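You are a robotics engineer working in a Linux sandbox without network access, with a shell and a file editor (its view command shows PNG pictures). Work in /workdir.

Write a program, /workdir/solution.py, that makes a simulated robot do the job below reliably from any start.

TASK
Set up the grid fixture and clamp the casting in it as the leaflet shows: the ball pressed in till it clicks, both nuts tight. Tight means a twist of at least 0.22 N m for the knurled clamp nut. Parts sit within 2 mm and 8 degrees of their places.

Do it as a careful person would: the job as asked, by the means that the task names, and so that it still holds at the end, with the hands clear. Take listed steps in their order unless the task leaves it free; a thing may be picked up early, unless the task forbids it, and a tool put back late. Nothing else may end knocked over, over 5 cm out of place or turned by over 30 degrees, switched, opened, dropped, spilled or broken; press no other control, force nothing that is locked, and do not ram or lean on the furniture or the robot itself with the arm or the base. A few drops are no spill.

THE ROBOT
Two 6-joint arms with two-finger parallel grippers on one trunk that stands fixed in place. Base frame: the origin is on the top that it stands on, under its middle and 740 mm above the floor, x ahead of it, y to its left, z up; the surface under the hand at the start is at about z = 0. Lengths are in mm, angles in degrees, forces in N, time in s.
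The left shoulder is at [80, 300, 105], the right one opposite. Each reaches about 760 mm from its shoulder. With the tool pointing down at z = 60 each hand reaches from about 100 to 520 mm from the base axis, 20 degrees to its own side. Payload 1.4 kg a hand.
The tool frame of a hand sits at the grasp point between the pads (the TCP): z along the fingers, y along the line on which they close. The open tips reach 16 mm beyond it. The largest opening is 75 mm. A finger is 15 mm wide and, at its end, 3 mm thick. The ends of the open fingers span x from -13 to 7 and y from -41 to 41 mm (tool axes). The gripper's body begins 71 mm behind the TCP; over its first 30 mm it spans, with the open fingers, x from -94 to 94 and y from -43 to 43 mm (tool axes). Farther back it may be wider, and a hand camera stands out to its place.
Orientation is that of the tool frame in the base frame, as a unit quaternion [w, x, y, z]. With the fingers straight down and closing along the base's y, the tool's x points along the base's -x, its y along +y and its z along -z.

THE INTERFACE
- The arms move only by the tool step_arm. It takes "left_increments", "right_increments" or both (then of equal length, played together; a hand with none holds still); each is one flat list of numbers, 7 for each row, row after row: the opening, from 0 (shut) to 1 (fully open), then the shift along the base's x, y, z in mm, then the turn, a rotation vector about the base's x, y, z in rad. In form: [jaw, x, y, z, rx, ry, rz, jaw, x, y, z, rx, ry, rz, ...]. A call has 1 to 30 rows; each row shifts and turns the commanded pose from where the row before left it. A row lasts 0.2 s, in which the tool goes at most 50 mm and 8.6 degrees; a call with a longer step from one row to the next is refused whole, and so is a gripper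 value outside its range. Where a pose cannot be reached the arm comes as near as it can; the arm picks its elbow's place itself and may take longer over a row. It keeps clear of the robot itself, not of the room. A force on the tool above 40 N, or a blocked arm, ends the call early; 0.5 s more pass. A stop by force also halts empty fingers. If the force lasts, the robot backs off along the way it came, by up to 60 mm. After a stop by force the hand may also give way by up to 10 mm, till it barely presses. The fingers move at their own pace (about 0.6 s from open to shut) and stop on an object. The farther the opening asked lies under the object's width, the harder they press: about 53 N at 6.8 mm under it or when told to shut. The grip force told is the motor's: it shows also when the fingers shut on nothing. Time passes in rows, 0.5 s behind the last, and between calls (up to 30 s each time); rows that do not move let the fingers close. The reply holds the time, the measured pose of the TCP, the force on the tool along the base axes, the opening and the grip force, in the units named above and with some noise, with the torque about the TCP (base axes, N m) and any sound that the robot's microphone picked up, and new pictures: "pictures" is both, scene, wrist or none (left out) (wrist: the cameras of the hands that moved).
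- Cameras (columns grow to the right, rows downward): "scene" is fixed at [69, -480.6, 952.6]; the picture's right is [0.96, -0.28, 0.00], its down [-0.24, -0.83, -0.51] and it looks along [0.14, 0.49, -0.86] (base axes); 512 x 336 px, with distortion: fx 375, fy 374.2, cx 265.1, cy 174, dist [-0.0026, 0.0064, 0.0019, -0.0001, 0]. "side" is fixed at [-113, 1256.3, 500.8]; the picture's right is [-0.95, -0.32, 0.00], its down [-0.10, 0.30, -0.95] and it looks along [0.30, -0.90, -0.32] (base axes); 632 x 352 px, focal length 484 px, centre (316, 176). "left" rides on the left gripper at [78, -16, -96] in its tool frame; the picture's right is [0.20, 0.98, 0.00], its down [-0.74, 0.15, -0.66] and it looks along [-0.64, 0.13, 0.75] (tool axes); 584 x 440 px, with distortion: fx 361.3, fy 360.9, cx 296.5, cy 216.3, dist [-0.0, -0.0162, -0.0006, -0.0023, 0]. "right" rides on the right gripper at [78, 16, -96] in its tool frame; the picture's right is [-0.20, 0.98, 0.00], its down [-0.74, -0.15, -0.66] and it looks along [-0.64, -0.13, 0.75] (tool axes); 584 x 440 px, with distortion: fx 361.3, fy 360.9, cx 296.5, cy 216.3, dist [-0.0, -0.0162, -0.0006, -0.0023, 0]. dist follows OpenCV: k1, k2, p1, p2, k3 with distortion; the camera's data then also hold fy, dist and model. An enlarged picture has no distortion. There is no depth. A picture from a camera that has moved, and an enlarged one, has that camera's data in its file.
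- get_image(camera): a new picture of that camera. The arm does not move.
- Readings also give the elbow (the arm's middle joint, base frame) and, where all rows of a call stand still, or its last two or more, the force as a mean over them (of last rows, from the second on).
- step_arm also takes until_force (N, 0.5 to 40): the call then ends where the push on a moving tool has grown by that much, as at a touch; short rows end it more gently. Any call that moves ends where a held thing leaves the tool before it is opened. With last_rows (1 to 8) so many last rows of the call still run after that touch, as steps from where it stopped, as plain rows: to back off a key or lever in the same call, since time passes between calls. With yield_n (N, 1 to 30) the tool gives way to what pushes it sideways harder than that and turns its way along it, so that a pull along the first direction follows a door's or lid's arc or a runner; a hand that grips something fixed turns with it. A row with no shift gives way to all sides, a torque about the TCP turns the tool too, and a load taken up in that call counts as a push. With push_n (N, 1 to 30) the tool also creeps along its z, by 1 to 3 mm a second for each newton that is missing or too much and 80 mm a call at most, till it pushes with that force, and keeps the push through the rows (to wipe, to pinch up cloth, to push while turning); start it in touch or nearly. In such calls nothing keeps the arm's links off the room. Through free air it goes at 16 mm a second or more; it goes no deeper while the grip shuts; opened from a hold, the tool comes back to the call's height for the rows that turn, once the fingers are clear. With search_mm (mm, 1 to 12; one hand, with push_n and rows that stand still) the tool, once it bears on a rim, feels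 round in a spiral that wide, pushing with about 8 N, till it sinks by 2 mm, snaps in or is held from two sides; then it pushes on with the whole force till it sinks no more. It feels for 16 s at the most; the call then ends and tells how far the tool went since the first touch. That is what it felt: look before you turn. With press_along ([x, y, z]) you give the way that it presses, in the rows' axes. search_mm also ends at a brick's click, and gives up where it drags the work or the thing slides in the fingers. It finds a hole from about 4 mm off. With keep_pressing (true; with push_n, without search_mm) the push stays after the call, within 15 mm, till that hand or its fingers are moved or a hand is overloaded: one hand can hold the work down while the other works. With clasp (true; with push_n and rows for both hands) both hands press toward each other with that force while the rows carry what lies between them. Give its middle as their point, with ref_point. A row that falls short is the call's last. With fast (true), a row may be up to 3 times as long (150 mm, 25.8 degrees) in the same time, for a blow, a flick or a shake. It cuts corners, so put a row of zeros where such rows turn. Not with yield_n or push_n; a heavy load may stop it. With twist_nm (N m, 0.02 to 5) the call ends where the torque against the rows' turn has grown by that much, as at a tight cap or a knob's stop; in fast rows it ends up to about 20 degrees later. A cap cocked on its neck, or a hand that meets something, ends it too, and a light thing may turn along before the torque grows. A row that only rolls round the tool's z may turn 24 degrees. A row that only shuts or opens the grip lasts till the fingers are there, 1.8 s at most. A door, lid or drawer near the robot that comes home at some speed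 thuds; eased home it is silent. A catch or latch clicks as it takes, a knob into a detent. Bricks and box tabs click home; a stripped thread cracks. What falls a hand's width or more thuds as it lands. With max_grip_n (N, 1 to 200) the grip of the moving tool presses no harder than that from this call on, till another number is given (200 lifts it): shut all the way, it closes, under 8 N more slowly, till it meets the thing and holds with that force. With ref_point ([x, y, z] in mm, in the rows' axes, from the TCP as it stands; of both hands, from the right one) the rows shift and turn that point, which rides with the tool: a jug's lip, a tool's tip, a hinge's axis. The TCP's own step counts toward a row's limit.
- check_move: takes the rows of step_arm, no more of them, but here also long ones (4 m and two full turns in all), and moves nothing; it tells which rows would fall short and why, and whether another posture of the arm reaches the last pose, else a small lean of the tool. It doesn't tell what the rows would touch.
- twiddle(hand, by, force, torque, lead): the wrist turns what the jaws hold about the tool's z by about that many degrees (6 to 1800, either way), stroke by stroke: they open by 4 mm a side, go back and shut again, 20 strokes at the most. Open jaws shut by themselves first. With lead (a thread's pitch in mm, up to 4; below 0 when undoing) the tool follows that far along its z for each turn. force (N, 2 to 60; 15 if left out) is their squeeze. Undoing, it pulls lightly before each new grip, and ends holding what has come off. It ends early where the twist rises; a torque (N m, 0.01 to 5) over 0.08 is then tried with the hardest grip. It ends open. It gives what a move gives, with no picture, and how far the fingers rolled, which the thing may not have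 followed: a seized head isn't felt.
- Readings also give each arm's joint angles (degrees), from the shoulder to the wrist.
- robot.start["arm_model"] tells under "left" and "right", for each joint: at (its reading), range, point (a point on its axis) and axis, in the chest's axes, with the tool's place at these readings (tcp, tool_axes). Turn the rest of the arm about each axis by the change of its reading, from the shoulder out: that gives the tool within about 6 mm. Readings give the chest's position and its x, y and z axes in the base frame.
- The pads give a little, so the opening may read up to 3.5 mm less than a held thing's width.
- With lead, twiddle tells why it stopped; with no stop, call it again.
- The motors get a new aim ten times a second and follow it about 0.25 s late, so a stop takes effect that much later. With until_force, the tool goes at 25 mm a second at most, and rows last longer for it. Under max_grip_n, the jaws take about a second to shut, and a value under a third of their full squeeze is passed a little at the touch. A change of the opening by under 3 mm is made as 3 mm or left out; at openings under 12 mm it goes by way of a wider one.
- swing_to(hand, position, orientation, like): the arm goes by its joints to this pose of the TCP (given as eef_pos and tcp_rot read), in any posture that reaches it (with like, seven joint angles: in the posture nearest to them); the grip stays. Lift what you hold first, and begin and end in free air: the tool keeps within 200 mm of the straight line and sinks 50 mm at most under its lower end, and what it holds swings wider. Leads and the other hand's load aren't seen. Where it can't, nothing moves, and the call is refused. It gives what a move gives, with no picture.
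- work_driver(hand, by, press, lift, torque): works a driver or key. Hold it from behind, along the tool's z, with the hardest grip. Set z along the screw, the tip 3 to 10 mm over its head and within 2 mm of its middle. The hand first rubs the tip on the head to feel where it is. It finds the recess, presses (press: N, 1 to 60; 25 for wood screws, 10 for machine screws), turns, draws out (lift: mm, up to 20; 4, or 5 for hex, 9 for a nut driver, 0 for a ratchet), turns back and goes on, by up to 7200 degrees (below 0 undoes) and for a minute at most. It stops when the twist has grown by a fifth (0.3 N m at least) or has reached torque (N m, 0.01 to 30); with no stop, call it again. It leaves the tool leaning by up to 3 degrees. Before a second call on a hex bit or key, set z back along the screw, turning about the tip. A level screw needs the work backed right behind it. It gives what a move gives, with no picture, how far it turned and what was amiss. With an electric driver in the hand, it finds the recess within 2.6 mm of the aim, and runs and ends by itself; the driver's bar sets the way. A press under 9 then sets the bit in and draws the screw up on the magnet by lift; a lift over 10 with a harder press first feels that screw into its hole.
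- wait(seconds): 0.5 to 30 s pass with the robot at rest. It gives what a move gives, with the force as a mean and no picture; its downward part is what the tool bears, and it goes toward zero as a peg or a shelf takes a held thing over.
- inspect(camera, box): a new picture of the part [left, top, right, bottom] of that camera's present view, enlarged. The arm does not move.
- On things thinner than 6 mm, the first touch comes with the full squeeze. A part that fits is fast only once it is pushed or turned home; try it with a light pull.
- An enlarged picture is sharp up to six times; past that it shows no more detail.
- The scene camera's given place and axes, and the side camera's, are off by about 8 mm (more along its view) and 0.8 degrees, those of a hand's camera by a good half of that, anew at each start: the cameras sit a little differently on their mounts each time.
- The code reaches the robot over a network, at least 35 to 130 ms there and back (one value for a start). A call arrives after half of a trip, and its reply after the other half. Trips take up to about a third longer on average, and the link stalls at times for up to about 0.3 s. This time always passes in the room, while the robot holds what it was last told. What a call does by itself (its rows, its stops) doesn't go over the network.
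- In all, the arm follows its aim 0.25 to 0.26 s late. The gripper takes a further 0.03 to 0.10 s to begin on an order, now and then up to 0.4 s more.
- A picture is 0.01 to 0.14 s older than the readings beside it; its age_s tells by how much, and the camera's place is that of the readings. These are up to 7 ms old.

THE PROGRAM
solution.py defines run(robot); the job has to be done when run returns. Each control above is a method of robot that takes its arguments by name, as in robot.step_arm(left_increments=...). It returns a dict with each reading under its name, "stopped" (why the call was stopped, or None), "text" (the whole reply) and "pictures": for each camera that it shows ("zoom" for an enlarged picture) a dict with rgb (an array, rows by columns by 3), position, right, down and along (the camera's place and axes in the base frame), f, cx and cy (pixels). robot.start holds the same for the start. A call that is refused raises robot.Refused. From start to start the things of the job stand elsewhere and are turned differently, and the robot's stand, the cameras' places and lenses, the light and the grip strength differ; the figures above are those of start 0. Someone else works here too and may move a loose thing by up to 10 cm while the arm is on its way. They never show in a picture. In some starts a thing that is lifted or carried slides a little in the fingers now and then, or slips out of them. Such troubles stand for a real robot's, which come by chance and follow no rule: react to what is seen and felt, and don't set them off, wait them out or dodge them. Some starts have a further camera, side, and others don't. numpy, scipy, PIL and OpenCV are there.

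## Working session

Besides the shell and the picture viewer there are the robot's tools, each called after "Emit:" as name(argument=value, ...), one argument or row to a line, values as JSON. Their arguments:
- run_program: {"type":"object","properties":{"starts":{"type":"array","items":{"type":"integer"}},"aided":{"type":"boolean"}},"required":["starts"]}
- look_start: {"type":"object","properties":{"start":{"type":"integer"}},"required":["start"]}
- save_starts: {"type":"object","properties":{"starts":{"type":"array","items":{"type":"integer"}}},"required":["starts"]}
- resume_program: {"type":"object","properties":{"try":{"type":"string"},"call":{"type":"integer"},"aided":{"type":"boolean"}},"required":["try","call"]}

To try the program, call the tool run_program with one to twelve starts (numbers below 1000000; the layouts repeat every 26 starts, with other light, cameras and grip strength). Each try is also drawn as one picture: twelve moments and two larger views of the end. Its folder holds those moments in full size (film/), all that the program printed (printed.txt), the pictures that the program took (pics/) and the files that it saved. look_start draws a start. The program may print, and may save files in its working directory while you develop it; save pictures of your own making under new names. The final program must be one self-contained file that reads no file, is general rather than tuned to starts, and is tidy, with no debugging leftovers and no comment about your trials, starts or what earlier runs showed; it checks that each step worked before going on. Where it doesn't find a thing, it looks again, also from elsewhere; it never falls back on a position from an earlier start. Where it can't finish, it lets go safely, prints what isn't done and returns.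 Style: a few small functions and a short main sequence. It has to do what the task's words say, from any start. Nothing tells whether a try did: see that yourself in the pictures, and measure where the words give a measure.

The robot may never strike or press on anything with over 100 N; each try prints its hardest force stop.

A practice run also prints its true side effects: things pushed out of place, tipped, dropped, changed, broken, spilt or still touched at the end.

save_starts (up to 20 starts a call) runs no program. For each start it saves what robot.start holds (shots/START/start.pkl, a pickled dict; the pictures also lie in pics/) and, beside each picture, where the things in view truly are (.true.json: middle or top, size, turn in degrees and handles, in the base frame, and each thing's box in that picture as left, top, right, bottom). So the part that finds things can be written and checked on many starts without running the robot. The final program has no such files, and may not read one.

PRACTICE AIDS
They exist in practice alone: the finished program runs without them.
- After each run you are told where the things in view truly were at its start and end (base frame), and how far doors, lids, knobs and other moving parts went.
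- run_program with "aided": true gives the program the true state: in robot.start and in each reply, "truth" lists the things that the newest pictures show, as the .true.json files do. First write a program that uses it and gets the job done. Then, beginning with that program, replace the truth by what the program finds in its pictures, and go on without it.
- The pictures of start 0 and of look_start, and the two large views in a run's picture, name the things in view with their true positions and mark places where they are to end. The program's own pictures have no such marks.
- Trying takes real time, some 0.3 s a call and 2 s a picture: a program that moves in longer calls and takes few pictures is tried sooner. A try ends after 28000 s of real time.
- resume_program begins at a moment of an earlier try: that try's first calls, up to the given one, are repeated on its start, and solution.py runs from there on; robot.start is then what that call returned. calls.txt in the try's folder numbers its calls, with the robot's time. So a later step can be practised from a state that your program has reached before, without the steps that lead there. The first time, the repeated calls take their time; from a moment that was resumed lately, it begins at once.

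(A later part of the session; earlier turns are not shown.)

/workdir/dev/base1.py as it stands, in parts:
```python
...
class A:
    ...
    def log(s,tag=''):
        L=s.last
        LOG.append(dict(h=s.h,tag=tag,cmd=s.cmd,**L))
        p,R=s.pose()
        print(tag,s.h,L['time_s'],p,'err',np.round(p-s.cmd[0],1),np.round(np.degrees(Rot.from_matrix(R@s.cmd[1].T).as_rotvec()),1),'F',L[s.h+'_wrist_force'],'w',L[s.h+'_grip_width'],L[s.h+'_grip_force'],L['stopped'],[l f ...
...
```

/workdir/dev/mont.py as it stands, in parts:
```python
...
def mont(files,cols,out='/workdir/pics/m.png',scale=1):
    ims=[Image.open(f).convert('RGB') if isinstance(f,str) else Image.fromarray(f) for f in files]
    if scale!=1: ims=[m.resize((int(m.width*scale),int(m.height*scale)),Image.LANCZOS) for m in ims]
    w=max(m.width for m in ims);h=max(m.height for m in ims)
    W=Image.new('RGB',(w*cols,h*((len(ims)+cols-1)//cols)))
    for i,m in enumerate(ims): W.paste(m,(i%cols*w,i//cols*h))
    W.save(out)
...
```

```bash
cd /workdir; cat dev/src/30_picture.py dev/src/40_kin.py dev/src/50_plate.py
```

```text
# ---------------------------------------------------------------- pictures

HUES = {"red": (358, 22, 0.45), "yellow": (47, 16, 0.55), "brass": (52, 20, 0.42),
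        "blue": (216, 22, 0.42), "green": (138, 24, 0.46), "wood": (33, 10, 0.3)}
BENCH = np.array([0.87, 1.0, 0.89])


def likeness(rgb, paint):
    """How well colours fit a paint: from 0 to 1 for a hue, else by their brightness."""
    if paint not in HUES:
        return np.log(rgb.sum(-1) + 20) * (1.5 if paint == "bright" else -1.5)
    hsv = cv2.cvtColor(np.ascontiguousarray(rgb, np.float32), cv2.COLOR_RGB2HSV)
    hue, width, saturation = HUES[paint]
    off = np.abs((hsv[..., 0] - hue + 180) % 360 - 180)
    chroma = hsv[..., 1] * hsv[..., 2] / (hsv[..., 2] + 4)
    return np.clip((width - off) / 8 + 0.5, 0, 1) * np.clip((chroma - saturation) / 0.16 + 0.5, 0, 1)


class Picture:
    """An undistorted, colour-balanced picture with the camera's pose and the solids in its way."""

    def __init__(self, data, pose, gains=1.0, screens=()):
        self.pose, self.screens, self.focal = pose, screens, data["f"]
        self.lens = np.array([[data["f"], 0, data["cx"] - 0.5],
                              [0, data.get("fy", data["f"]), data["cy"] - 0.5], [0, 0, 1]])
        rgb = data["rgb"].astype(np.float32)
        self.size = np.array(rgb.shape[1::-1])
        if data.get("dist") is not None:
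            maps = cv2.initUndistortRectifyMap(self.lens, np.array(data["dist"], float), None,
                                               self.lens, tuple(self.size), cv2.CV_32FC1)
            rgb = cv2.remap(rgb, *maps, cv2.INTER_LINEAR, borderMode=cv2.BORDER_REPLICATE)
        self.rgb = cv2.GaussianBlur(rgb * np.float32(gains), (0, 0), 0.6)

    @property
    def eye(self):
        return self.pose[:3, 3]

    def project(self, points):
        local = (points - self.eye) @ self.pose[:3, :3] @ self.lens.T
        return local[..., :2] / np.maximum(local[..., 2:], 1.0)

    def on_level(self, pixels, z):
        """Where the rays through these pixels meet the height z."""
        pixels = np.asarray(pixels, float)
        rays = np.concatenate([pixels, np.ones(pixels.shape[:-1] + (1,))], -1)
        rays = rays @ inv(self.lens).T @ self.pose[:3, :3].T
        return self.eye + rays * (z - self.eye[2]) / np.minimum(rays[..., 2:], -1e-3)

    def holds(self, pixels, border=2):
        return ((pixels > border) & (pixels < self.size - 1 - border)).all(-1)

    def sample(self, pixels):
        return cv2.remap(self.rgb, np.float32(pixels), None, cv2.INTER_LINEAR,
                         borderMode=cv2.BORDER_REPLICATE)

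    def scale(self, point):
        """Pixels to a millimetre at this point."""
        return self.focal / max((point - self.eye) @ self.pose[:3, 2], 1.0)


@dataclass
class Fit:
    pose: np.ndarray
    support: float = 0.0       # the share of the model's edges that the picture bears out
    count: int = 0
    weight: np.ndarray = None  # the inverse covariance of a nudge of the pose


def find_edges(picture, shape, pose, reach):
    """How far (px) the picture's edges lie outside the model's, and how a nudge moves those."""
    back = inv(pose)
    screens = [solid.moved(back) for solid in picture.screens]
    spacing = max(4 / picture.scale(pose[:3, 3]), 0.8)
    points, tangents, insides, paints = shape.edge_points(apply(back, picture.eye), screens, spacing)
    points, tangents, insides = apply(pose, points), tangents @ pose[:3, :3].T, apply(pose, insides)
    pixels = picture.project(points)
    normals = unit(picture.project(points + 0.1 * tangents) - pixels) @ [[0, 1], [-1, 0]]
    normals *= np.sign(((pixels - picture.project(insides)) * normals).sum(1))[:, None]
    keep = picture.holds(pixels, 4)
    if keep.sum() < 12:
        return None
    points, pixels, normals, paints = points[keep], pixels[keep], normals[keep], paints[keep]
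    steps = np.arange(-np.ceil(reach) - 3, np.ceil(reach) + 4)
    colours = picture.sample(pixels[:, None] + normals[:, None] * steps[:, None])
    slope = norm(colours[:, 3:-1] - colours[:, 1:-3], axis=2)
    score = np.sqrt(slope / (colours[:, 2:-2].sum(2) + 60))
    for paint in set(paints) - {"steel"}:
        fits = likeness(colours[paints == paint], paint)
        score[paints == paint] *= np.clip(1.5 * (fits[:, :-4] - fits[:, 4:]), 0, 1)
    before, middle, after = slope[:, :-2], slope[:, 1:-1], slope[:, 2:]
    score = score[:, 1:-1] * ((middle >= before) & (middle > after))
    best = (np.arange(len(score)), (score / (1 + (steps[3:-3] / reach) ** 2)).argmax(1))
    bend = np.minimum((before - 2 * middle + after)[best], -1e-6)
    gaps = steps[3:-3][best[1]] + np.clip(0.5 * (before - after)[best] / bend, -0.5, 0.5)
    trust = np.clip(score[best] / 0.15 - 0.7, 0, 1) * np.where(paints == "steel", 0.4, 1.0)
    along = np.stack([((picture.project(points + 0.01 * axis) - pixels) * normals).sum(1) / 0.01
                      for axis in np.eye(3)], 1)
    return gaps, np.c_[along, np.cross(points - pose[:3, 3], along)], trust, paints


def fit_pose(picture, shape, guess, slack, reach=3.0):
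    """Moves a shape onto its edges in the picture, starting within reach mm of them.

    slack tells how far the guess may be off: three shifts and three turns.
    """
    pose, stiffness = guess, np.diag(np.array(slack, float) ** -2)
    first = np.clip(reach * picture.scale(guess[:3, 3]), 2.5, 45)
    for reach in np.r_[np.geomspace(first, 2.5, 5), 2]:
        edges = find_edges(picture, shape, pose, reach)
        if edges is None:
            return Fit(guess)
        gaps, rates, trust, paints = edges
        step, spread = np.zeros(6), 0.25 * reach
        for _ in range(4):
            share = trust / (1 + ((gaps - rates @ step) / (2 * spread)) ** 2) ** 2
            weighted = rates.T * share / spread ** 2 * min(1, 60 / len(gaps))
            step = np.linalg.solve(weighted @ rates + stiffness,
                                   weighted @ gaps - stiffness @ difference(pose, guess))
        pose = nudged(pose, step)
    met = trust * (np.abs(gaps - rates @ step) < 1.1)
    support = met.sum() / np.where(paints == "steel", 0.4, 1.0).sum()
    return Fit(pose, support, int((met > 0.3).sum()), weighted @ rates)


# ---------------------------------------------------------------- kinematics

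LIMITS = DEG * np.array([[-145, -88, 2, -88, -88, -118], [145, 118, 175, 88, 88, 118]])
DOWN = turn(1, np.pi)
# An arm's errors: its base (5), joint zeros, joint play, joint sag and camera mount (6 each).
ERROR_SIZES = np.r_[[3] * 3, [1.2 * DEG] * 2, DEG * np.array([2, 1.5, 1.5, 3, 2, 3]),
                    [0.12 * DEG] * 6, [0.4 * DEG] * 6, [4] * 3, [0.5 * DEG] * 3]


def shoulder(side):
    return np.array([60, 300 * side, 105.0])


def links(side, q):
    """The frames of the elbow, the wrist and the tool."""
    elbow = shift(shoulder(side)) @ turn(2, q[..., 0]) @ shift(20, 0, 0)
    elbow = elbow @ turn(1, q[..., 1]) @ shift(0, 0, 264)
    wrist = elbow @ turn(1, q[..., 2]) @ shift(-60, 0, 245) @ turn(1, q[..., 3]) @ shift(0, 0, 74)
    return elbow, wrist, wrist @ turn(0, q[..., 4]) @ turn(2, q[..., 5]) @ shift(44, 0, 166.3)


def joints_for(side, tool):
    """The joint angles that give a tool pose; NaN beyond the arm's length."""
    x, y, z = np.moveaxis((tool @ [-44, 0, -166.3, 1])[..., :3] - shoulder(side), -1, 0)
    yaw = np.arctan2(y, x)
    local = turn(2, -yaw) @ tool
    pitch = np.arctan2(local[..., 0, 2], local[..., 2, 2]) % (2 * np.pi)
    out, up = np.hypot(x, y) - 20 - 74 * np.sin(pitch), z - 74 * np.cos(pitch)
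    forearm = np.hypot(60, 245)
    cosine = (out ** 2 + up ** 2 - 264 ** 2 - forearm ** 2) / (2 * 264 * forearm)
    bend = np.arccos(np.where(np.abs(cosine) < 0.99, cosine, np.nan))
    lift = np.arctan2(out, up) - np.arctan2(forearm * np.sin(bend), 264 + forearm * cosine)
    bend = bend + np.arctan2(60, 245)
    return np.stack([yaw, lift, bend, pitch - lift - bend, np.arcsin(np.clip(-local[..., 1, 2], -1, 1)),
                     np.arctan2(local[..., 1, 0], local[..., 1, 1])], -1)


def joint_room(q):
    """How far the joints are from their nearest limit."""
    return np.nan_to_num(np.minimum(q - LIMITS[0], LIMITS[1] - q).min(-1), nan=-1.0)


def nominal_mount(side):
    mount = shift(78.2, -16.3 * side, -96.4)
    mount[:3, :3] = Rotation.from_matrix([[0.2032 * side, -0.7386, -0.6428],
                                          [0.9791, 0.1534 * side, 0.1333 * side],
                                          [0, -0.6565, 0.7544]]).as_matrix()
    return mount


def true_base(side, errors):
    tilt = turn(0, errors[..., 3]) @ turn(1, errors[..., 4])
    return shift(shoulder(side) + errors[..., :3]) @ tilt @ shift(-shoulder(side))


def joint_errors(errors, q, lead=0.0):
    """True less read joint angles; lead tells which way each motor was last driven."""
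    slopes = np.sin(np.cumsum(q[..., 1:4], -1) - [0, 0.24, 0])
    none = np.zeros(q.shape[:-1])
    load = np.stack([none, 0.7 * (slopes[..., 0] + slopes[..., 1]), slopes[..., 1], slopes[..., 2],
                     np.sin(q[..., 4]), none], -1)
    return errors[..., 5:11] + errors[..., 11:17] * lead + errors[..., 17:23] * load


def true_tool(side, errors, q, lead=0.0):
    return true_base(side, errors) @ links(side, q + joint_errors(errors, q, lead))[2]


def true_mount(side, errors):
    tilt = turn(0, errors[..., 26]) @ turn(1, errors[..., 27]) @ turn(2, errors[..., 28])
    return nominal_mount(side) @ shift(errors[..., 23:26]) @ tilt


def small_twists(poses):
    """Shift and rotation vector of poses that lie near the identity."""
    spin = (poses - np.swapaxes(poses, -1, -2))[..., [2, 0, 1], [1, 2, 0]] / 2
    return np.concatenate([poses[..., :3, 3], spin], -1)


def in_camera(picture, fit, noise):
    """A fit as the camera's pose in the thing's frame, with a matrix that whitens its error."""
    back = picture.pose[:3, :3].T
    lever = np.cross(np.eye(3), picture.eye - fit.pose[:3, 3]).T
    rates = np.block([[back, back @ lever], [0 * back, back]])
    spread = rates @ inv(fit.weight + np.diag([1e-3] * 3 + [1] * 3)) @ rates.T
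    return inv(fit.pose) @ picture.pose, np.linalg.cholesky(inv(spread + np.diag(noise) ** 2)).T


class Calibration:
    """Both arms' errors and the plate's place, fitted to views of the plate and of the fingers."""

    NOISE = np.array([0.35] * 3 + [0.08 * DEG] * 3)

    def __init__(self):
        self.values, self.plate_known = np.zeros(2 * len(ERROR_SIZES) + 3), False
        self.sizes = np.r_[ERROR_SIZES, ERROR_SIZES, 100, 100, 1]
        self.priors, self.views, self.mounts = self.values.copy(), {1: [], -1: []}, {}

    def errors(self, side, values=None):
        values = self.values if values is None else values
        return values[..., :len(ERROR_SIZES)] if side > 0 else values[..., len(ERROR_SIZES):-3]

    def plate(self, values=None):
        values = self.values if values is None else values
        return shift(values[..., -3:] * [1, 1, 0] + TOP * Z) @ turn(2, values[..., -1])

    def add_view(self, side, picture, fit):
        if not self.plate_known:
            self.values[-3:] = self.priors[-3:] = *fit.pose[:2, 3], heading(fit.pose[:, 0])
            self.plate_known = True
        self.views[side].append((*picture.joints, *in_camera(picture, fit, self.NOISE)))

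    def pin_plate(self):
        """Keeps the plate where it is now reckoned, so that places found so far stay valid."""
        self.priors[-3:], self.sizes[-3:] = self.values[-3:], (0.01, 0.01, 1e-4)

    def misfits(self, values):
        """Whitened errors, six to an observation, for each row of values."""
        rows, values = [], values[:, None]
        for side in (1, -1):
            errors = self.errors(side, values)
            mount = true_mount(side, errors)
            if side in self.mounts:
                seen, whiten = self.mounts[side]
                rows.append(small_twists(inv(seen) @ mount) @ whiten.T)
            if self.views[side]:
                q, lead, seen, whiten = map(np.array, zip(*self.views[side]))
                off = inv(self.plate(values) @ seen) @ true_tool(side, errors, q, lead) @ mount
                rows.append((whiten @ small_twists(off)[..., None])[..., 0])
        return np.concatenate(rows, 1)

    def solve(self, rounds=2):
        steps = np.diag(self.sizes * 1e-3)
        for done in range(rounds):
            misfits = self.misfits(self.values + np.vstack([0 * steps[0], steps]))
            sizes = norm(misfits[0], axis=1, keepdims=True)
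            misfits = (misfits / np.hypot(1, sizes / max(5, 2 * np.median(sizes)))).reshape(len(misfits), -1)
            rates = (misfits[1:] - misfits[0]) / 1e-3
            pull = rates @ misfits[0] + (self.values - self.priors) / self.sizes
            self.values = self.values - self.sizes * np.linalg.solve(rates @ rates.T + np.eye(len(rates)), pull)


# ---------------------------------------------------------------- finding the plate

def dark_holes(picture):
    """The middles of dark ellipses in the picture, and the colour of the ring round each."""
    value = picture.rgb.max(2)
    around = cv2.morphologyEx(value, cv2.MORPH_CLOSE, np.ones((41, 41), np.uint8))
    middles, rings = [], []
    for outline in cv2.findContours(np.uint8(value < 0.62 * around), cv2.RETR_LIST, cv2.CHAIN_APPROX_NONE)[0]:
        if len(outline) < 10 or not picture.holds(outline, 1).all():
            continue
        middle, (short, long), _ = cv2.fitEllipse(outline)
        if short > max(2, 0.3 * long) and abs(cv2.contourArea(outline) / (np.pi / 4 * short * long) - 1) < 0.08:
            colours = picture.sample(middle + 2.1 * (outline - np.array(middle)))
            fits = [paint for paint in RINGS if likeness(colours, paint).mean() > 0.4]
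            middles.append(middle)
            rings.append(fits[0] if fits else "")
    return np.array(middles).reshape(-1, 2), np.array(rings, str)


def grow_grid(flat, rings, cells, seed):
    """Spreads a guess of the holes' grid cells out from a seed; gives the matches."""
    paints = np.array([next((p for p in RINGS if tuple(hole) in RINGS[p]), "") for hole in HOLES])
    for radius, limit in ((1.6, 0.3), (2.5, 0.3), (4, 0.25), (9, 0.2), (9, 0.1)):
        gaps = norm(cells[:, None] - HOLES, axis=2)
        nearest = gaps.argmin(1)
        good = (gaps.min(1) < limit) & (norm(cells - seed, axis=1) < radius) & (paints[nearest] == rings)
        if good.sum() < 4 + radius // 2:
            return np.zeros(len(flat), bool), None
        if radius < 3:
            basis = np.c_[flat, np.ones(len(flat))]
            cells = basis @ np.linalg.lstsq(basis[good], HOLES[nearest[good]], rcond=None)[0]
        elif (mapping := cv2.findHomography(flat[good], np.float64(HOLES[nearest[good]]))[0]) is not None:
            cells = cv2.perspectiveTransform(flat[None], mapping)[0]
    return good, HOLES[nearest]


def spot_plate(picture):
    """The plate's pose from its holes and coloured rings alone, or None."""
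    pixels, rings = dark_holes(picture)
    flat = picture.on_level(pixels, TOP)[:, :2]
    places = flat @ [1, 1j]
    best, match = 0, None
    for i in np.flatnonzero(rings != ""):
        steps = [step for step in places - places[i] if 0.7 < abs(step) / PITCH < 1.25]
        for step, seed, quarter in itertools.product(steps[:2], RINGS[rings[i]], (1, 1j, -1, -1j)):
            cells = (places - places[i]) / step * quarter + complex(*seed)
            good, holes = grow_grid(flat, rings, np.c_[cells.real, cells.imag], seed)
            if good.sum() > max(best, 13) and (rings[good] != "").sum() >= 4:
                best, match = good.sum(), (PITCH * np.c_[holes[good], np.zeros(good.sum())], pixels[good])
    if match is None:
        return None
    _, rotation, position = cv2.solvePnP(*match, picture.lens, None, flags=cv2.SOLVEPNP_IPPE)
    pose = picture.pose @ motion(np.r_[position.ravel(), rotation.ravel()])
    return pose if pose[2, 2] > 0.95 else None
```

```bash
cd /workdir; cat dev/lib.py dev/off.py dev/base1.py dev/t5.py dev/mont.py
```

```text
import glob,os,pickle,sys
_d=os.path.dirname(os.path.abspath(__file__))
for _f in sorted(glob.glob(_d+'/src/*.py')):
    exec(compile(open(_f).read(),_f,'exec'))
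from mont import mont
np.set_printoptions(precision=2,suppress=True,linewidth=170)
def draw(pic,shape,pose,im=None,s=1,col=(255,0,255)):
    if im is None: im=cv2.resize(np.clip(255*(pic.rgb/255)**.75,0,255).astype(np.uint8),None,fx=s,fy=s,interpolation=cv2.INTER_CUBIC)
    b=inv(pose)
    P,_,_,pa=shape.edge_points(apply(b,pic.eye),[x.moved(b) for x in pic.screens],max(.5,4/s/pic.scale(pose[:3,3])))
    for u,p in zip((pic.project(apply(pose,P))+.5)*s-.5,pa):
        if np.abs(u).max()<5000: cv2.circle(im,(int(round(u[0])),int(round(u[1]))),1 if s>1 else 0,(0,255,255) if p=='steel' else col,-1)
    return im
def crop(im,u,r):
    return cv2.getRectSubPix(im,(2*r,2*r),(float(round(u[0]))+.5,float(round(u[1]))+.5))
from lib import *
import time
def qpose(L,h):
    T=shift(L[h+'_eef_pos']);w,x,y,z=L[h+'_tcp_rot'];T[:3,:3]=Rotation.from_quat([x,y,z,w]).as_matrix();return T
GAIN=BENCH/[.88,1,.82]
def mkpic(L,cal,name=None):
    h=L['h'];side=1 if h=='left' else -1
    q=joints_for(side,qpose(L,h));C=shift(L['cmd'][0]);C[:3,:3]=L['cmd'][1]
    lead=np.clip((joints_for(side,C)-q)/(.3*DEG),-1,1)
    e=cal.errors(side);tool=true_tool(side,e,q,lead)
    p=Picture(list(L['pictures'].values())[0],tool@true_mount(side,e),GAIN,[f.moved(tool) for f in fingers(L[h+'_grip_width'])])
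    p.joints=(q,lead);p.tool=tool;p.side=side
    return p
import numpy as np, pickle, time
from scipy.spatial.transform import Rotation as Rot
def qR(q): return Rot.from_quat([q[1],q[2],q[3],q[0]]).as_matrix()
DOWN=np.diag([-1.,1,-1])
LIM=np.radians([[-148,148],[-88,118],[2,175],[-88,88],[-88,88],[-118,118]])
def rx(a): c,s=np.cos(a),np.sin(a);return np.array([[1,0,0],[0,c,-s],[0,s,c]])
def ry(a): c,s=np.cos(a),np.sin(a);return np.array([[c,0,s],[0,1,0],[-s,0,c]])
def rz(a): c,s=np.cos(a),np.sin(a);return np.array([[c,-s,0],[s,c,0],[0,0,1]])
rad=np.radians
def toolR(yaw,pitch=0,roll=0): return rz(rad(yaw))@ry(rad(-pitch))@DOWN@rx(rad(roll))
def fk(side,q):
    R=rz(q[0]);p=np.array([60,300*side,105.])+R@[20,0,0]
    R=R@ry(q[1]);p=p+R@[0,0,264]
    R=R@ry(q[2]);p=p+R@[-60,0,245]
    R=R@ry(q[3]);p=p+R@[0,0,74]
    R=R@rx(q[4])@rz(q[5])
    return p+R@[44,0,166.3],R
def ik(side,p,R):
    w=p-R@[44,0,166.3]-[60,300*side,105]
    q0=np.arctan2(w[1],w[0]);M=rz(-q0)@R
    pitch=np.arctan2(M[0,2],M[2,2])%(2*np.pi);q4=np.arcsin(-M[1,2]);q5=np.arctan2(M[1,0],M[1,1])
    r=np.hypot(w[0],w[1])-20-74*np.sin(pitch);z=w[2]-74*np.cos(pitch)
    l2=np.hypot(60,245);c=(r*r+z*z-264**2-l2**2)/(2*264*l2)
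    if abs(c)>1: return None
    e=np.arccos(c);q1=np.arctan2(r,z)-np.arctan2(l2*np.sin(e),264+l2*c);q2=e+np.arctan2(60,245)
    return np.array([q0,q1,q2,pitch-q1-q2,q4,q5])
def margin(side,p,R):
    q=ik(side,np.array(p,float),R)
    if q is None: return -99
    return np.degrees(min((q-LIM[:,0]).min(),(LIM[:,1]-q).min()))
LOG=[]
class A:
    def __init__(s,robot,h):
        s.r=robot;s.h=h;s.last=robot.start;s.jaw=1;s.side=1 if h=='left' else -1
        s.cmd=s.pose()
    def pose(s):
        return np.array(s.last[s.h+'_eef_pos']),qR(s.last[s.h+'_tcp_rot'])
    def play(s,poses,pic='none',tag='',**k):
        rows=[]
        for p,R in poses:
            rows.append([s.jaw,*(p-s.cmd[0]),*Rot.from_matrix(R@s.cmd[1].T).as_rotvec()]);s.cmd=(p,R)
        while rows:
            s.last=s.r.step_arm(**{s.h+'_increments':[float(v) for r in rows[:30] for v in r]},pictures=pic if len(rows)<=30 else 'none',**k)
            rows=rows[30:]
        s.log(tag)
        return s.last
    def log(s,tag=''):
        L=s.last
        LOG.append(dict(h=s.h,tag=tag,cmd=s.cmd,**L))
        p,R=s.pose()
        print(tag,s.h,L['time_s'],p,'err',np.round(p-s.cmd[0],1),np.round(np.degrees(Rot.from_matrix(R@s.cmd[1].T).as_rotvec()),1),'F',L[s.h+'_wrist_force'],'w',L[s.h+'_grip_width'],L[s.h+'_grip_force'],L['stopped'],[l for l in L['text'].split('\n') if not l.startswith(('left','right','time','chest'))])
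    def goq(s,q1,still=1,**k):
        q0=ik(s.side,*s.cmd)
        n=2
        while True:
            P=[fk(s.side,q0+(q1-q0)*t) for t in np.linspace(0,1,n)]
            if all(np.linalg.norm(a[0]-b[0])<40 and Rot.from_matrix(a[1]@b[1].T).magnitude()<.14 for a,b in zip(P,P[1:])): break
            n+=1
        return s.play(P[1:]+[P[-1]]*still,**k)
    def go(s,p,R,**k):
        assert margin(s.side,p,R)>0,(p,margin(s.side,p,R))
        return s.goq(ik(s.side,np.array(p,float),R),**k)
    def line(s,d,step=10,still=1,**k):
        d=np.array(d,float);n=max(1,int(np.ceil(np.linalg.norm(d)/step)));p,R=s.cmd
        return s.play([(p+d*(i+1)/n,R) for i in range(n)]+[(p+d,R)]*still,**k)
    def zoom(s,u,v,z=4,tag='zoom'):
        w,h=292/z,220/z;u=np.clip(u,w,584-w);v=np.clip(v,h,440-h)
        r=s.r.inspect(camera=s.h,box=[int(u-w),int(v-h),int(u+w),int(v+h)])
        LOG.append(dict(h=s.h,tag=tag,cmd=s.cmd,**{**s.last,**r}))
        return r
def save(): pickle.dump(LOG,open('log.pkl','wb'))
from off import *
cal=Calibration()
LOGS=[L for L in pickle.load(open('../runs/005_start0/log.pkl','rb')) if L['tag']=='cal']
ims=[]
for L in [LOGS[3],LOGS[30]]:
    p=mkpic(L,cal);p.screens=();S=Shape(fingers(75))
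    f=fit_pose(p,S,p.tool,[5]*3+[.5*DEG]*3,reach=10)
    print('fingers',f.support,f.count,difference(f.pose,p.tool)*[1,1,1,57,57,57])
    ims.append(draw(p,S,f.pose,s=2)[200:800,100:1000])
    cal.mounts[p.side]=in_camera(p,f,np.array([.2]*3+[.3*DEG]*3))
mont(ims,2)
cal.solve(3)
for i,L in enumerate(LOGS):
    p=mkpic(L,cal);t=time.time();g=spot_plate(p);t1=time.time()
    if g is None: print('none');continue
    f=fit_pose(p,PLATE,g,[5]*3+[2*DEG]*3,reach=1.5);t2=time.time()
    cal.add_view(p.side,p,f);d=difference(f.pose,cal.plate())*[1,1,1,57,57,57];cal.solve()
    if i%26<8 or i%26>22: print(i,round(f.support,2),f.count,d,np.round([t1-t,t2-t1,time.time()-t2],2))
print(cal.values[-3:]);print((cal.values/cal.sizes)[:-3].reshape(2,-1));print(norm(cal.misfits(cal.values[None])[0],axis=1))
pickle.dump(cal.values,open('cal0.pkl','wb'))
import sys
from PIL import Image
def mont(files,cols,out='/workdir/pics/m.png',scale=1):
    ims=[Image.open(f).convert('RGB') if isinstance(f,str) else Image.fromarray(f) for f in files]
    if scale!=1: ims=[m.resize((int(m.width*scale),int(m.height*scale)),Image.LANCZOS) for m in ims]
    w=max(m.width for m in ims);h=max(m.height for m in ims)
    W=Image.new('RGB',(w*cols,h*((len(ims)+cols-1)//cols)))
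    for i,m in enumerate(ims): W.paste(m,(i%cols*w,i//cols*h))
    W.save(out)
if __name__=='__main__':
    mont(sys.argv[3:],int(sys.argv[1]),scale=float(sys.argv[2]))
```

View /workdir/start0/pics/000_scene.png

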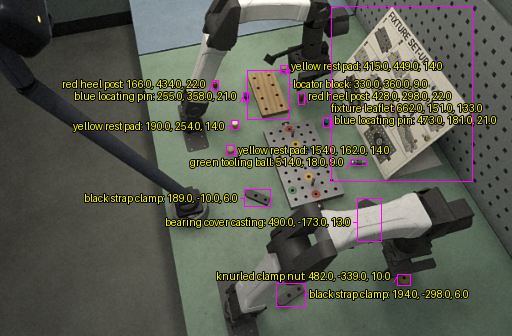

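```bash
cd /workdir; cat solution.py | tail -40; ls shots/0 shots/0/pics pics runs/006_start0; cat shots/0/pics/000_scene.true.json | head -60; cat lay.py
```

```text
        n=2
        while True:
            P=[fk(s.side,q0+(q1-q0)*t) for t in np.linspace(0,1,n)]
            if all(np.linalg.norm(a[0]-b[0])<40 and Rot.from_matrix(a[1]@b[1].T).magnitude()<.14 for a,b in zip(P,P[1:])): break
            n+=1
        return s.play(P[1:]+[P[-1]]*still,**k)
    def go(s,p,R,**k):
        assert margin(s.side,p,R)>0,(p,margin(s.side,p,R))
        return s.goq(ik(s.side,np.array(p,float),R),**k)
    def line(s,d,step=10,still=1,**k):
        d=np.array(d,float);n=max(1,int(np.ceil(np.linalg.norm(d)/step)));p,R=s.cmd
        return s.play([(p+d*(i+1)/n,R) for i in range(n)]+[(p+d,R)]*still,**k)
    def zoom(s,u,v,z=4,tag='zoom'):
        w,h=292/z,220/z;u=np.clip(u,w,584-w);v=np.clip(v,h,440-h)
        r=s.r.inspect(camera=s.h,box=[int(u-w),int(v-h),int(u+w),int(v+h)])
        LOG.append(dict(h=s.h,tag=tag,cmd=s.cmd,**{**s.last,**r}))
        return r
def save(): pickle.dump(LOG,open('log.pkl','wb'))
def proj(d,P):
    c=np.array([d['right'],d['down'],d['along']])@(np.array(P)-d['position']);return c[0]/c[2]*d['f']+d['cx'],c[1]/c[2]*d['f']+d['cy']
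def run(robot):
    L=A(robot,'left')
    S=robot.start['pictures']['side']
    p=np.array([330,420,110.])
    ray=p+[0,0,50]-S['position'];ray/=np.linalg.norm(ray)
    z=np.array([0,0,-1.]);z-=ray*(z@ray);z/=np.linalg.norm(z)
    for Rt in [np.array([np.cross(-ray,z),-ray,z]).T,np.array([-ray,np.cross(z,-ray),z]).T]:
        for jaw in [1,.27]:
            L.jaw=jaw
            L.go(p,Rt,still=4,pic='wrist',tag='v')
            p1,R1=L.pose()
            for off,zz in [([-15,0,-90],2.5),([-15,0,-35],5)]:
                u,v=proj(S,p1+R1@off)
                r=robot.inspect(camera='side',box=[int(u-316/zz),int(v-176/zz),int(u+316/zz),int(v+176/zz)])
                LOG.append(dict(tag='side',**{**L.last,**r}))
    L.jaw=1;L.go(p,Rt,still=4)
    L.zoom(186,160,5);L.zoom(390,195,5)
    L.jaw=.27;L.go(p,Rt,still=4)
    L.zoom(295,180,4)
    save()
pics:
m.png
m2.png

runs/006_start0:
calls.txt
film
film.png
log.pkl
pics
printed.txt
solution.py

shots/0:
pics
start.pkl

shots/0/pics:
000_left.json
000_left.png
000_left.true.json
000_right.json
000_right.png
000_right.true.json
000_scene.json
000_scene.png
000_scene.true.json
000_side.json
000_side.png
000_side.true.json
{"time_s": 0.0, "things": [{"name": "yellow rest pad", "centre": [415.0, 449.0, 14.0], "size": [22.0, 22.0, 28.0], "yaw": -64.0, "tilt": 0, "foot_top_z": [0.0, 28.0], "box": [280, 65, 287, 73]}, {"name": "yellow rest pad", "centre": [190.0, 254.0, 14.0], "size": [22.0, 22.0, 28.0], "yaw": -18.0, "tilt": 0, "foot_top_z": [0.0, 28.0], "box": [231, 120, 238, 129]}, {"name": "yellow rest pad", "centre": [154.0, 162.0, 14.0], "size": [22.0, 22.0, 28.0], "yaw": 31.0, "tilt": 0, "foot_top_z": [0.0, 28.0], "box": [226, 145, 234, 155]}, {"name": "blue locating pin", "centre": [473.0, 181.0, 21.0], "size": [18.0, 18.0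, 41.0], "yaw": 113.0, "tilt": 0, "foot_top_z": [0.0, 41.0], "box": [323, 117, 330, 127]}, {"name": "blue locating pin", "centre": [255.0, 358.0, 21.0], "size": [18.0, 18.0, 41.0], "yaw": 153.0, "tilt": 0, "foot_top_z": [0.0, 41.0], "box": [243, 92, 249, 101]}, {"name": "red heel post", "centre": [428.0, 298.0, 22.0], "size": [18.0, 18.0, 43.0], "yaw": -160.0, "tilt": 0, "foot_top_z": [0.0, 43.0], "box": [298, 93, 304, 104]}, {"name": "red heel post", "centre": [166.0, 434.0, 22.0], "size": [18.0, 18.0, 43.0], "yaw": -19.0, "tilt": 0, "foot_top_z": [0.0, 43.0], "box": [212, 80, 218, 90]}, {"name": "bearing cover casting", "centre": [490.0, -173.0, 13.0], "size": [142.0, 82.0, 26.0], "yaw": 104.0, "tilt": 0, "foot_top_z": [0.0, 26.0], "box": [357, 198, 381, 241]}, {"name": "black strap clamp", "centre": [194.0, -298.0, 6.0], "size": [75.0, 24.0, 12.0], "yaw": -164.0, "tilt": 0, "foot_top_z": [0.0, 12.0], "box": [276, 283, 305, 306]}, {"name": "black strap clamp", "centre": [189.0, -10.0, 6.0], "size": [75.0, 24.0, 12.0], "yaw": 139.0, "tilt": 0, "foot_top_z": [0.0, 12.0], "box": [244, 189, 270, 206]}, {"name": "green tooling ball", "centre": [514.0, 18.0, 9.0], "size": [18.0, 18.0, 48.0], "yaw": 165.0, "tilt": 90, "foot_top_z": [0.0, 18.0], "box": [350, 159, 366, 165]}, {"name": "knurled clamp nut", "centre": [359.0, -123.0, 10.0], "size": [32.0, 32.0, 20.0], "yaw": 37.0, "tilt": 0, "foot_top_z": [0.0, 20.0]}, {"name": "knurled clamp nut", "centre": [482.0, -339.0, 10.0], "size": [32.0, 32.0, 20.0], "yaw": -157.0, "tilt": 0, "foot_top_z": [0.0, 20.0], "box": [397, 274, 410, 285]}, {"name": "locator block", "centre": [330.0, 360.0, 9.0], "size": [190.0, 92.0, 18.0], "yaw": -90.0, "tilt": 0, "foot_top_z": [0.0, 18.0], "box": [247, 70, 289, 119]}, {"name": "fixture leaflet",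 "centre": [662.0, 151.0, 133.0], "size": [420.0, 193.0, 265.0], "yaw": -89.0, "tilt": 0, "foot_top_z": [0.0, 265.0], "box": [331, 6, 472, 181]}]}import json,glob,pickle
for s in range(20):
    T={}
    for f in glob.glob(f'shots/{s}/pics/*.true.json'):
        for t in json.load(open(f))['things']:
            T[(t['name'],tuple(t['centre']))]=t
    st=pickle.load(open(f'shots/{s}/start.pkl','rb'))
    print(s,list(st['pictures'].keys()),st['left_eef_pos'],st['right_eef_pos'],st['chest position'], st['pictures']['scene']['position'],st['pictures']['scene']['rgb'].shape, st['pictures']['scene']['f'])
    print('   ','; '.join(f"{k[0].split()[-1]} {int(k[1][0])},{int(k[1][1])},{int(k[1][2])} y{int(t['yaw'])} t{t['tilt']}" for k,t in sorted(T.items())))
    print('   ',set((k[0].split()[-1],tuple(t['size'])) for k,t in T.items()) if s<3 else '')
```

```bash
cd /workdir/dev; cat > t6.py <<'E'
from off import *
LOGS=pickle.load(open('../runs/006_start0/log.pkl','rb'))
print([(i,L['tag'],L['h']) for i,L in enumerate(LOGS)])
ims=[list(L['pictures'].values())[0]['rgb'] for L in LOGS if L['tag'].startswith('z_')]
mont([np.uint8(255*(m/255)**.75) for m in ims],3)
E
python3 t6.py; cd ..; python3 lay.py | grep -v '^[0-9]' | grep -v '^ *$' | cut -c1-420 | head -30
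```

```text
[(0, '', 'left'), (1, 'v_pad', 'left'), (2, 'z_pad', 'left'), (3, '', 'left'), (4, '', 'left'), (5, 'v_post', 'left'), (6, 'z_post', 'left'), (7, '', 'left'), (8, '', 'left'), (9, 'v_pin', 'left'), (10, 'z_pin', 'left'), (11, '', 'left'), (12, 'v_stud', 'left'), (13, 'z_stud', 'left'), (14, 'v_plate', 'left'), (15, 'z_plate', 'left'), (16, '', 'left'), (17, '', 'right'), (18, 'v_nut', 'right'), (19, 'z_nut', 'right'), (20, '', 'right'), (21, 'v_nut', 'right'), (22, 'z_nut', 'right'), (23, 'v_cast', 'right'), (24, 'z_cast', 'right'), (25, '', 'right'), (26, 'v_strap', 'right'), (27, 'z_strap', 'right')]
    casting 490,-173,13 y104 t0; clamp 189,-10,6 y139 t0; clamp 194,-298,6 y-164 t0; pin 255,358,21 y153 t0; pin 473,181,21 y113 t0; leaflet 662,151,133 y-89 t0; ball 514,18,9 y165 t90; nut 359,-123,10 y37 t0; nut 482,-339,10 y-157 t0; block 330,360,9 y-90 t0; post 166,434,22 y-19 t0; post 428,298,22 y-160 t0; pad 154,162,14 y31 t0; pad 190,254,14 y-18 t0; pad 415,449,14 y-64 t0
    {('nut', (32.0, 32.0, 20.0)), ('casting', (142.0, 82.0, 26.0)), ('leaflet', (420.0, 193.0, 265.0)), ('pin', (18.0, 18.0, 41.0)), ('pad', (22.0, 22.0, 28.0)), ('block', (190.0, 92.0, 18.0)), ('post', (18.0, 18.0, 43.0)), ('clamp', (75.0, 24.0, 12.0)), ('ball', (18.0, 18.0, 48.0))}
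    casting 419,-295,13 y133 t0; clamp 146,-206,6 y-61 t0; clamp 184,53,6 y42 t0; pin 215,325,21 y108 t0; pin 328,427,21 y-89 t0; leaflet 604,80,133 y-91 t0; ball 331,143,9 y-156 t90; nut 162,-281,10 y-103 t0; nut 336,-461,10 y-135 t0; block 330,260,9 y-90 t0; post 236,137,22 y-90 t0; post 422,225,22 y171 t0; pad 232,205,14 y47 t0; pad 447,271,11 y-112 t90; pad 471,132,14 y-147 t0
    {('nut', (32.0, 32.0, 20.0)), ('casting', (142.0, 82.0, 26.0)), ('leaflet', (420.0, 193.0, 265.0)), ('pin', (18.0, 18.0, 41.0)), ('pad', (22.0, 22.0, 28.0)), ('block', (190.0, 92.0, 18.0)), ('post', (18.0, 18.0, 43.0)), ('clamp', (75.0, 24.0, 12.0)), ('ball', (18.0, 18.0, 48.0))}
    casting 153,-198,13 y91 t0; clamp 145,-421,6 y176 t0; clamp 497,-252,6 y-98 t0; pin 354,326,21 y-152 t0; pin 509,-129,21 y-5 t0; leaflet 663,-63,133 y-91 t0; ball 519,-25,9 y-127 t90; nut 277,-368,10 y-65 t0; nut 527,-470,10 y-111 t0; block 330,160,9 y-90 t0; post 173,236,22 y-24 t0; post 466,3,22 y-124 t0; pad 221,-8,14 y1 t0; pad 447,238,14 y-125 t0; pad 464,90,14 y46 t0
    {('nut', (32.0, 32.0, 20.0)), ('casting', (142.0, 82.0, 26.0)), ('leaflet', (420.0, 193.0, 265.0)), ('pin', (18.0, 18.0, 41.0)), ('pad', (22.0, 22.0, 28.0)), ('block', (190.0, 92.0, 18.0)), ('post', (18.0, 18.0, 43.0)), ('clamp', (75.0, 24.0, 12.0)), ('ball', (18.0, 18.0, 48.0))}
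    casting 339,-402,13 y-174 t0; clamp 119,-116,6 y101 t0; clamp 302,-245,6 y56 t0; pin 161,109,21 y82 t0; pin 377,-221,21 y149 t0; leaflet 669,-50,133 y-86 t0; ball 428,137,9 y51 t90; nut 230,-369,10 y-79 t0; nut 517,-98,10 y88 t0; block 330,260,9 y-90 t0; post 116,-28,22 y-171 t0; post 234,-12,22 y41 t0; pad 185,307,14 y146 t0; pad 472,233,14 y-140 t0; pad 485,170,14 y110 t0
    casting 397,-483,13 y154 t0; clamp 156,-417,6 y-61 t0; clamp 187,-607,6 y-73 t0; pin 118,-120,21 y-120 t0; pin 460,5,21 y173 t0; leaflet 676,-228,133 y-90 t0; ball 226,-361,9 y91 t90; nut 256,-486,10 y-108 t0; nut 365,-693,10 y144 t0; block 330,60,9 y-90 t0; post 211,32,22 y-167 t0; post 226,-57,22 y9 t0; pad 240,-219,14 y71 t0; pad 503,-191,14 y158 t0; pad 509,-11,14 y167 t0
    casting 453,-356,13 y-67 t0; clamp 136,-33,6 y-51 t0; clamp 244,-339,6 y38 t0; pin 209,86,21 y-6 t0; pin 290,153,21 y146 t0; leaflet 656,-37,133 y-93 t0; ball 507,26,9 y65 t90; nut 99,-129,10 y128 t0; nut 179,-421,10 y36 t0; block 349,284,9 y-95 t0; post 298,423,22 y173 t0; post 441,182,22 y-159 t0; pad 231,169,14 y-97 t0; pad 260,368,14 y-136 t180; pad 463,328,14 y-111 t0
    casting 197,-370,13 y-105 t0; clamp 106,-495,6 y-175 t0; clamp 209,-203,6 y-43 t0; pin 146,80,21 y37 t0; pin 426,121,21 y119 t0; leaflet 622,-118,133 y-85 t0; ball 330,48,9 y96 t90; nut 387,-565,10 y5 t0; nut 404,-348,10 y114 t0; block 330,160,9 y-90 t0; post 221,238,22 y-98 t0; post 462,-11,22 y-168 t0; pad 115,25,14 y105 t0; pad 205,-70,14 y7 t0; pad 210,81,14 y104 t0
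    casting 413,-330,13 y-46 t0; clamp 277,-392,6 y148 t0; clamp 427,-213,6 y-164 t0; pin 141,263,21 y179 t0; pin 495,-87,21 y31 t0; leaflet 626,-63,133 y-88 t0; ball 173,71,9 y159 t90; nut 158,-285,10 y-110 t0; nut 206,-130,10 y-50 t0; block 330,260,9 y-90 t0; post 236,208,22 y109 t0; post 300,469,22 y-80 t0; pad 319,118,14 y-35 t0; pad 409,134,14 y24 t0; pad 469,143,14 y71 t0
    casting 509,-496,13 y164 t0; clamp 398,-346,6 y-1 t0; clamp 602,-342,6 y87 t0; pin 41,-98,21 y-10 t0; pin 383,177,21 y78 t0; leaflet 694,-7,133 y-49 t0; ball 520,-37,9 y-68 t90; nut 300,-285,10 y61 t0; nut 568,-112,10 y-40 t0; block 191,64,9 y-45 t0; post 227,250,22 y-120 t0; post 302,123,22 y-133 t0; pad 248,-133,14 y88 t0; pad 264,100,14 y110 t0; pad 398,94,14 y-166 t0
    casting 388,-197,13 y72 t0; clamp 173,51,6 y99 t0; clamp 434,-333,6 y-171 t0; pin 93,138,21 y50 t0; pin 411,252,21 y127 t0; leaflet 669,-2,133 y-93 t0; ball 456,49,9 y16 t90; nut 125,-65,10 y91 t0; nut 519,-176,10 y-41 t0; block 330,360,9 y-90 t0; post 232,-30,22 y30 t0; post 523,138,22 y69 t0; pad 150,188,14 y-152 t0; pad 247,261,14 y-22 t0; pad 534,288,14 y-131 t0
    casting 455,-269,13 y-94 t0; clamp 304,-400,6 y-23 t0; clamp 499,36,6 y117 t0; pin 203,-14,21 y-59 t0; pin 332,412,21 y144 t0; leaflet 667,-62,133 y-92 t0; ball 189,-97,9 y177 t90; nut 240,-236,10 y-29 t0; nut 350,-248,10 y-28 t0; block 330,260,9 y-90 t0; post 144,249,22 y-113 t0; post 191,281,22 y-85 t0; pad 244,369,14 y-118 t0; pad 250,178,14 y68 t0; pad 444,167,14 y-23 t0
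    casting 415,-347,13 y71 t0; clamp 251,-474,6 y125 t0; clamp 294,-361,6 y-67 t0; pin 191,37,21 y-135 t0; pin 426,231,21 y-156 t0; leaflet 656,-40,133 y-82 t0; ball 134,14,9 y66 t90; nut 341,-500,10 y70 t0; nut 503,-469,10 y117 t0; block 330,210,9 y-90 t0; post 116,147,22 y31 t0; post 457,123,22 y140 t0; pad 216,-123,14 y137 t0; pad 244,76,14 y173 t0; pad 493,54,14 y-49 t180
    casting 420,-398,13 y150 t0; clamp 257,-445,6 y-169 t0; clamp 381,-574,6 y8 t0; pin 211,-188,21 y-17 t0; pin 468,18,21 y-49 t0; leaflet 636,-79,133 y-102 t0; ball 330,30,9 y175 t90; nut 112,-492,10 y115 t0; nut 278,-339,10 y108 t0; block 330,160,9 y-90 t0; post 204,-147,22 y52 t0; post 437,247,22 y9 t0; pad 177,-89,14 y174 t0; pad 209,49,14 y28 t0; pad 428,147,14 y31 t0
    casting 152,101,13 y150 t0; clamp 178,-48,6 y31 t0; clamp 497,151,6 y49 t0; pin 236,411,21 y99 t0; pin 567,512,21 y6 t0; ball 467,386,9 y-83 t90; nut 290,-185,10 y-63 t0; nut 430,-115,10 y136 t0; block 330,460,9 y-90 t0; post 441,225,22 y70 t0; post 501,268,22 y54 t0; pad 169,219,14 y-115 t0; pad 212,583,14 y131 t0; pad 479,468,14 y125 t0
    casting 330,-314,13 y0 t0; clamp 379,-522,6 y108 t0; clamp 450,-411,6 y14 t0; pin 105,-58,21 y-29 t0; pin 116,-9,21 y-77 t0; leaflet 604,74,133 y-48 t0; ball 477,-21,9 y-46 t90; nut 575,-391,10 y105 t0; nut 629,-523,10 y131 t0; block 191,64,9 y-45 t0; post 236,-188,22 y-96 t0; post 293,95,22 y-179 t0; pad 114,178,14 y-3 t0; pad 228,164,14 y-126 t0; pad 296,-190,14 y13 t0
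    casting 508,-298,13 y-160 t0; clamp 203,-108,6 y-49 t0; clamp 515,74,6 y138 t0; pin 148,159,21 y-126 t0; pin 188,153,21 y150 t0; leaflet 674,16,133 y-88 t0; ball 225,62,9 y11 t90; nut 267,-291,10 y49 t0; nut 281,-227,10 y34 t0; block 330,310,9 y-90 t0; post 487,210,22 y-140 t0; post 527,162,22 y-58 t0; pad 65,95,14 y147 t0; pad 346,193,14 y-175 t0; pad 464,449,14 y-11 t0
    casting 608,-284,13 y-53 t0; clamp 397,-432,6 y-136 t0; clamp 640,-480,6 y-57 t0; pin 71,-84,21 y74 t0; pin 331,89,21 y-88 t0; leaflet 675,17,133 y-47 t0; ball 545,-60,9 y156 t90; nut 481,-319,10 y-44 t0; nut 531,-448,10 y-152 t0; block 191,64,9 y-45 t0; post 262,168,22 y-133 t0; post 418,86,22 y-118 t0; pad 246,-192,14 y-107 t0; pad 398,-314,14 y-118 t0; pad 399,40,14 y-18 t0
    casting 442,-525,13 y106 t0; clamp 153,-596,6 y-9 t0; clamp 431,-665,6 y-28 t0; pin 213,-132,21 y180 t0; pin 543,15,21 y9 t0; leaflet 671,-348,133 y-91 t0; ball 479,35,9 y-131 t90; nut 341,-457,10 y99 t0; nut 497,-251,10 y168 t0; block 330,60,9 y-90 t0; post 138,-33,22 y17 t0; post 504,-31,22 y1 t0; pad 157,-174,14 y-119 t0; pad 405,152,14 y-11 t0; pad 429,-38,14 y-80 t0
    casting 462,-375,13 y-165 t0; clamp 252,-498,6 y155 t0; clamp 510,-247,6 y-170 t0; pin 203,360,21 y-138 t0; pin 437,229,21 y-59 t0; leaflet 670,-126,133 y-87 t0; ball 140,-110,9 y-112 t90; nut 161,-481,10 y165 t0; nut 186,-177,10 y117 t0; block 330,160,9 y-90 t0; post 494,236,22 y141 t0; post 526,147,22 y-162 t0; pad 136,22,14 y-16 t0; pad 221,26,14 y131 t0; pad 530,-28,14 y-118 t0
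    casting 455,-422,13 y41 t0; clamp 186,-341,6 y-104 t0; clamp 427,-554,6 y152 t0; pin 96,82,21 y-96 t0; pin 141,-147,21 y-19 t0; leaflet 672,-199,133 y-87 t0; ball 153,-227,9 y161 t90; nut 238,-620,10 y95 t0; nut 269,-680,10 y-20 t0; block 330,60,9 y-90 t0; post 279,-84,22 y-95 t0; post 427,66,22 y32 t0; pad 186,-162,14 y48 t0; pad 236,-19,14 y-150 t0; pad 473,-81,14 y44 t0
```

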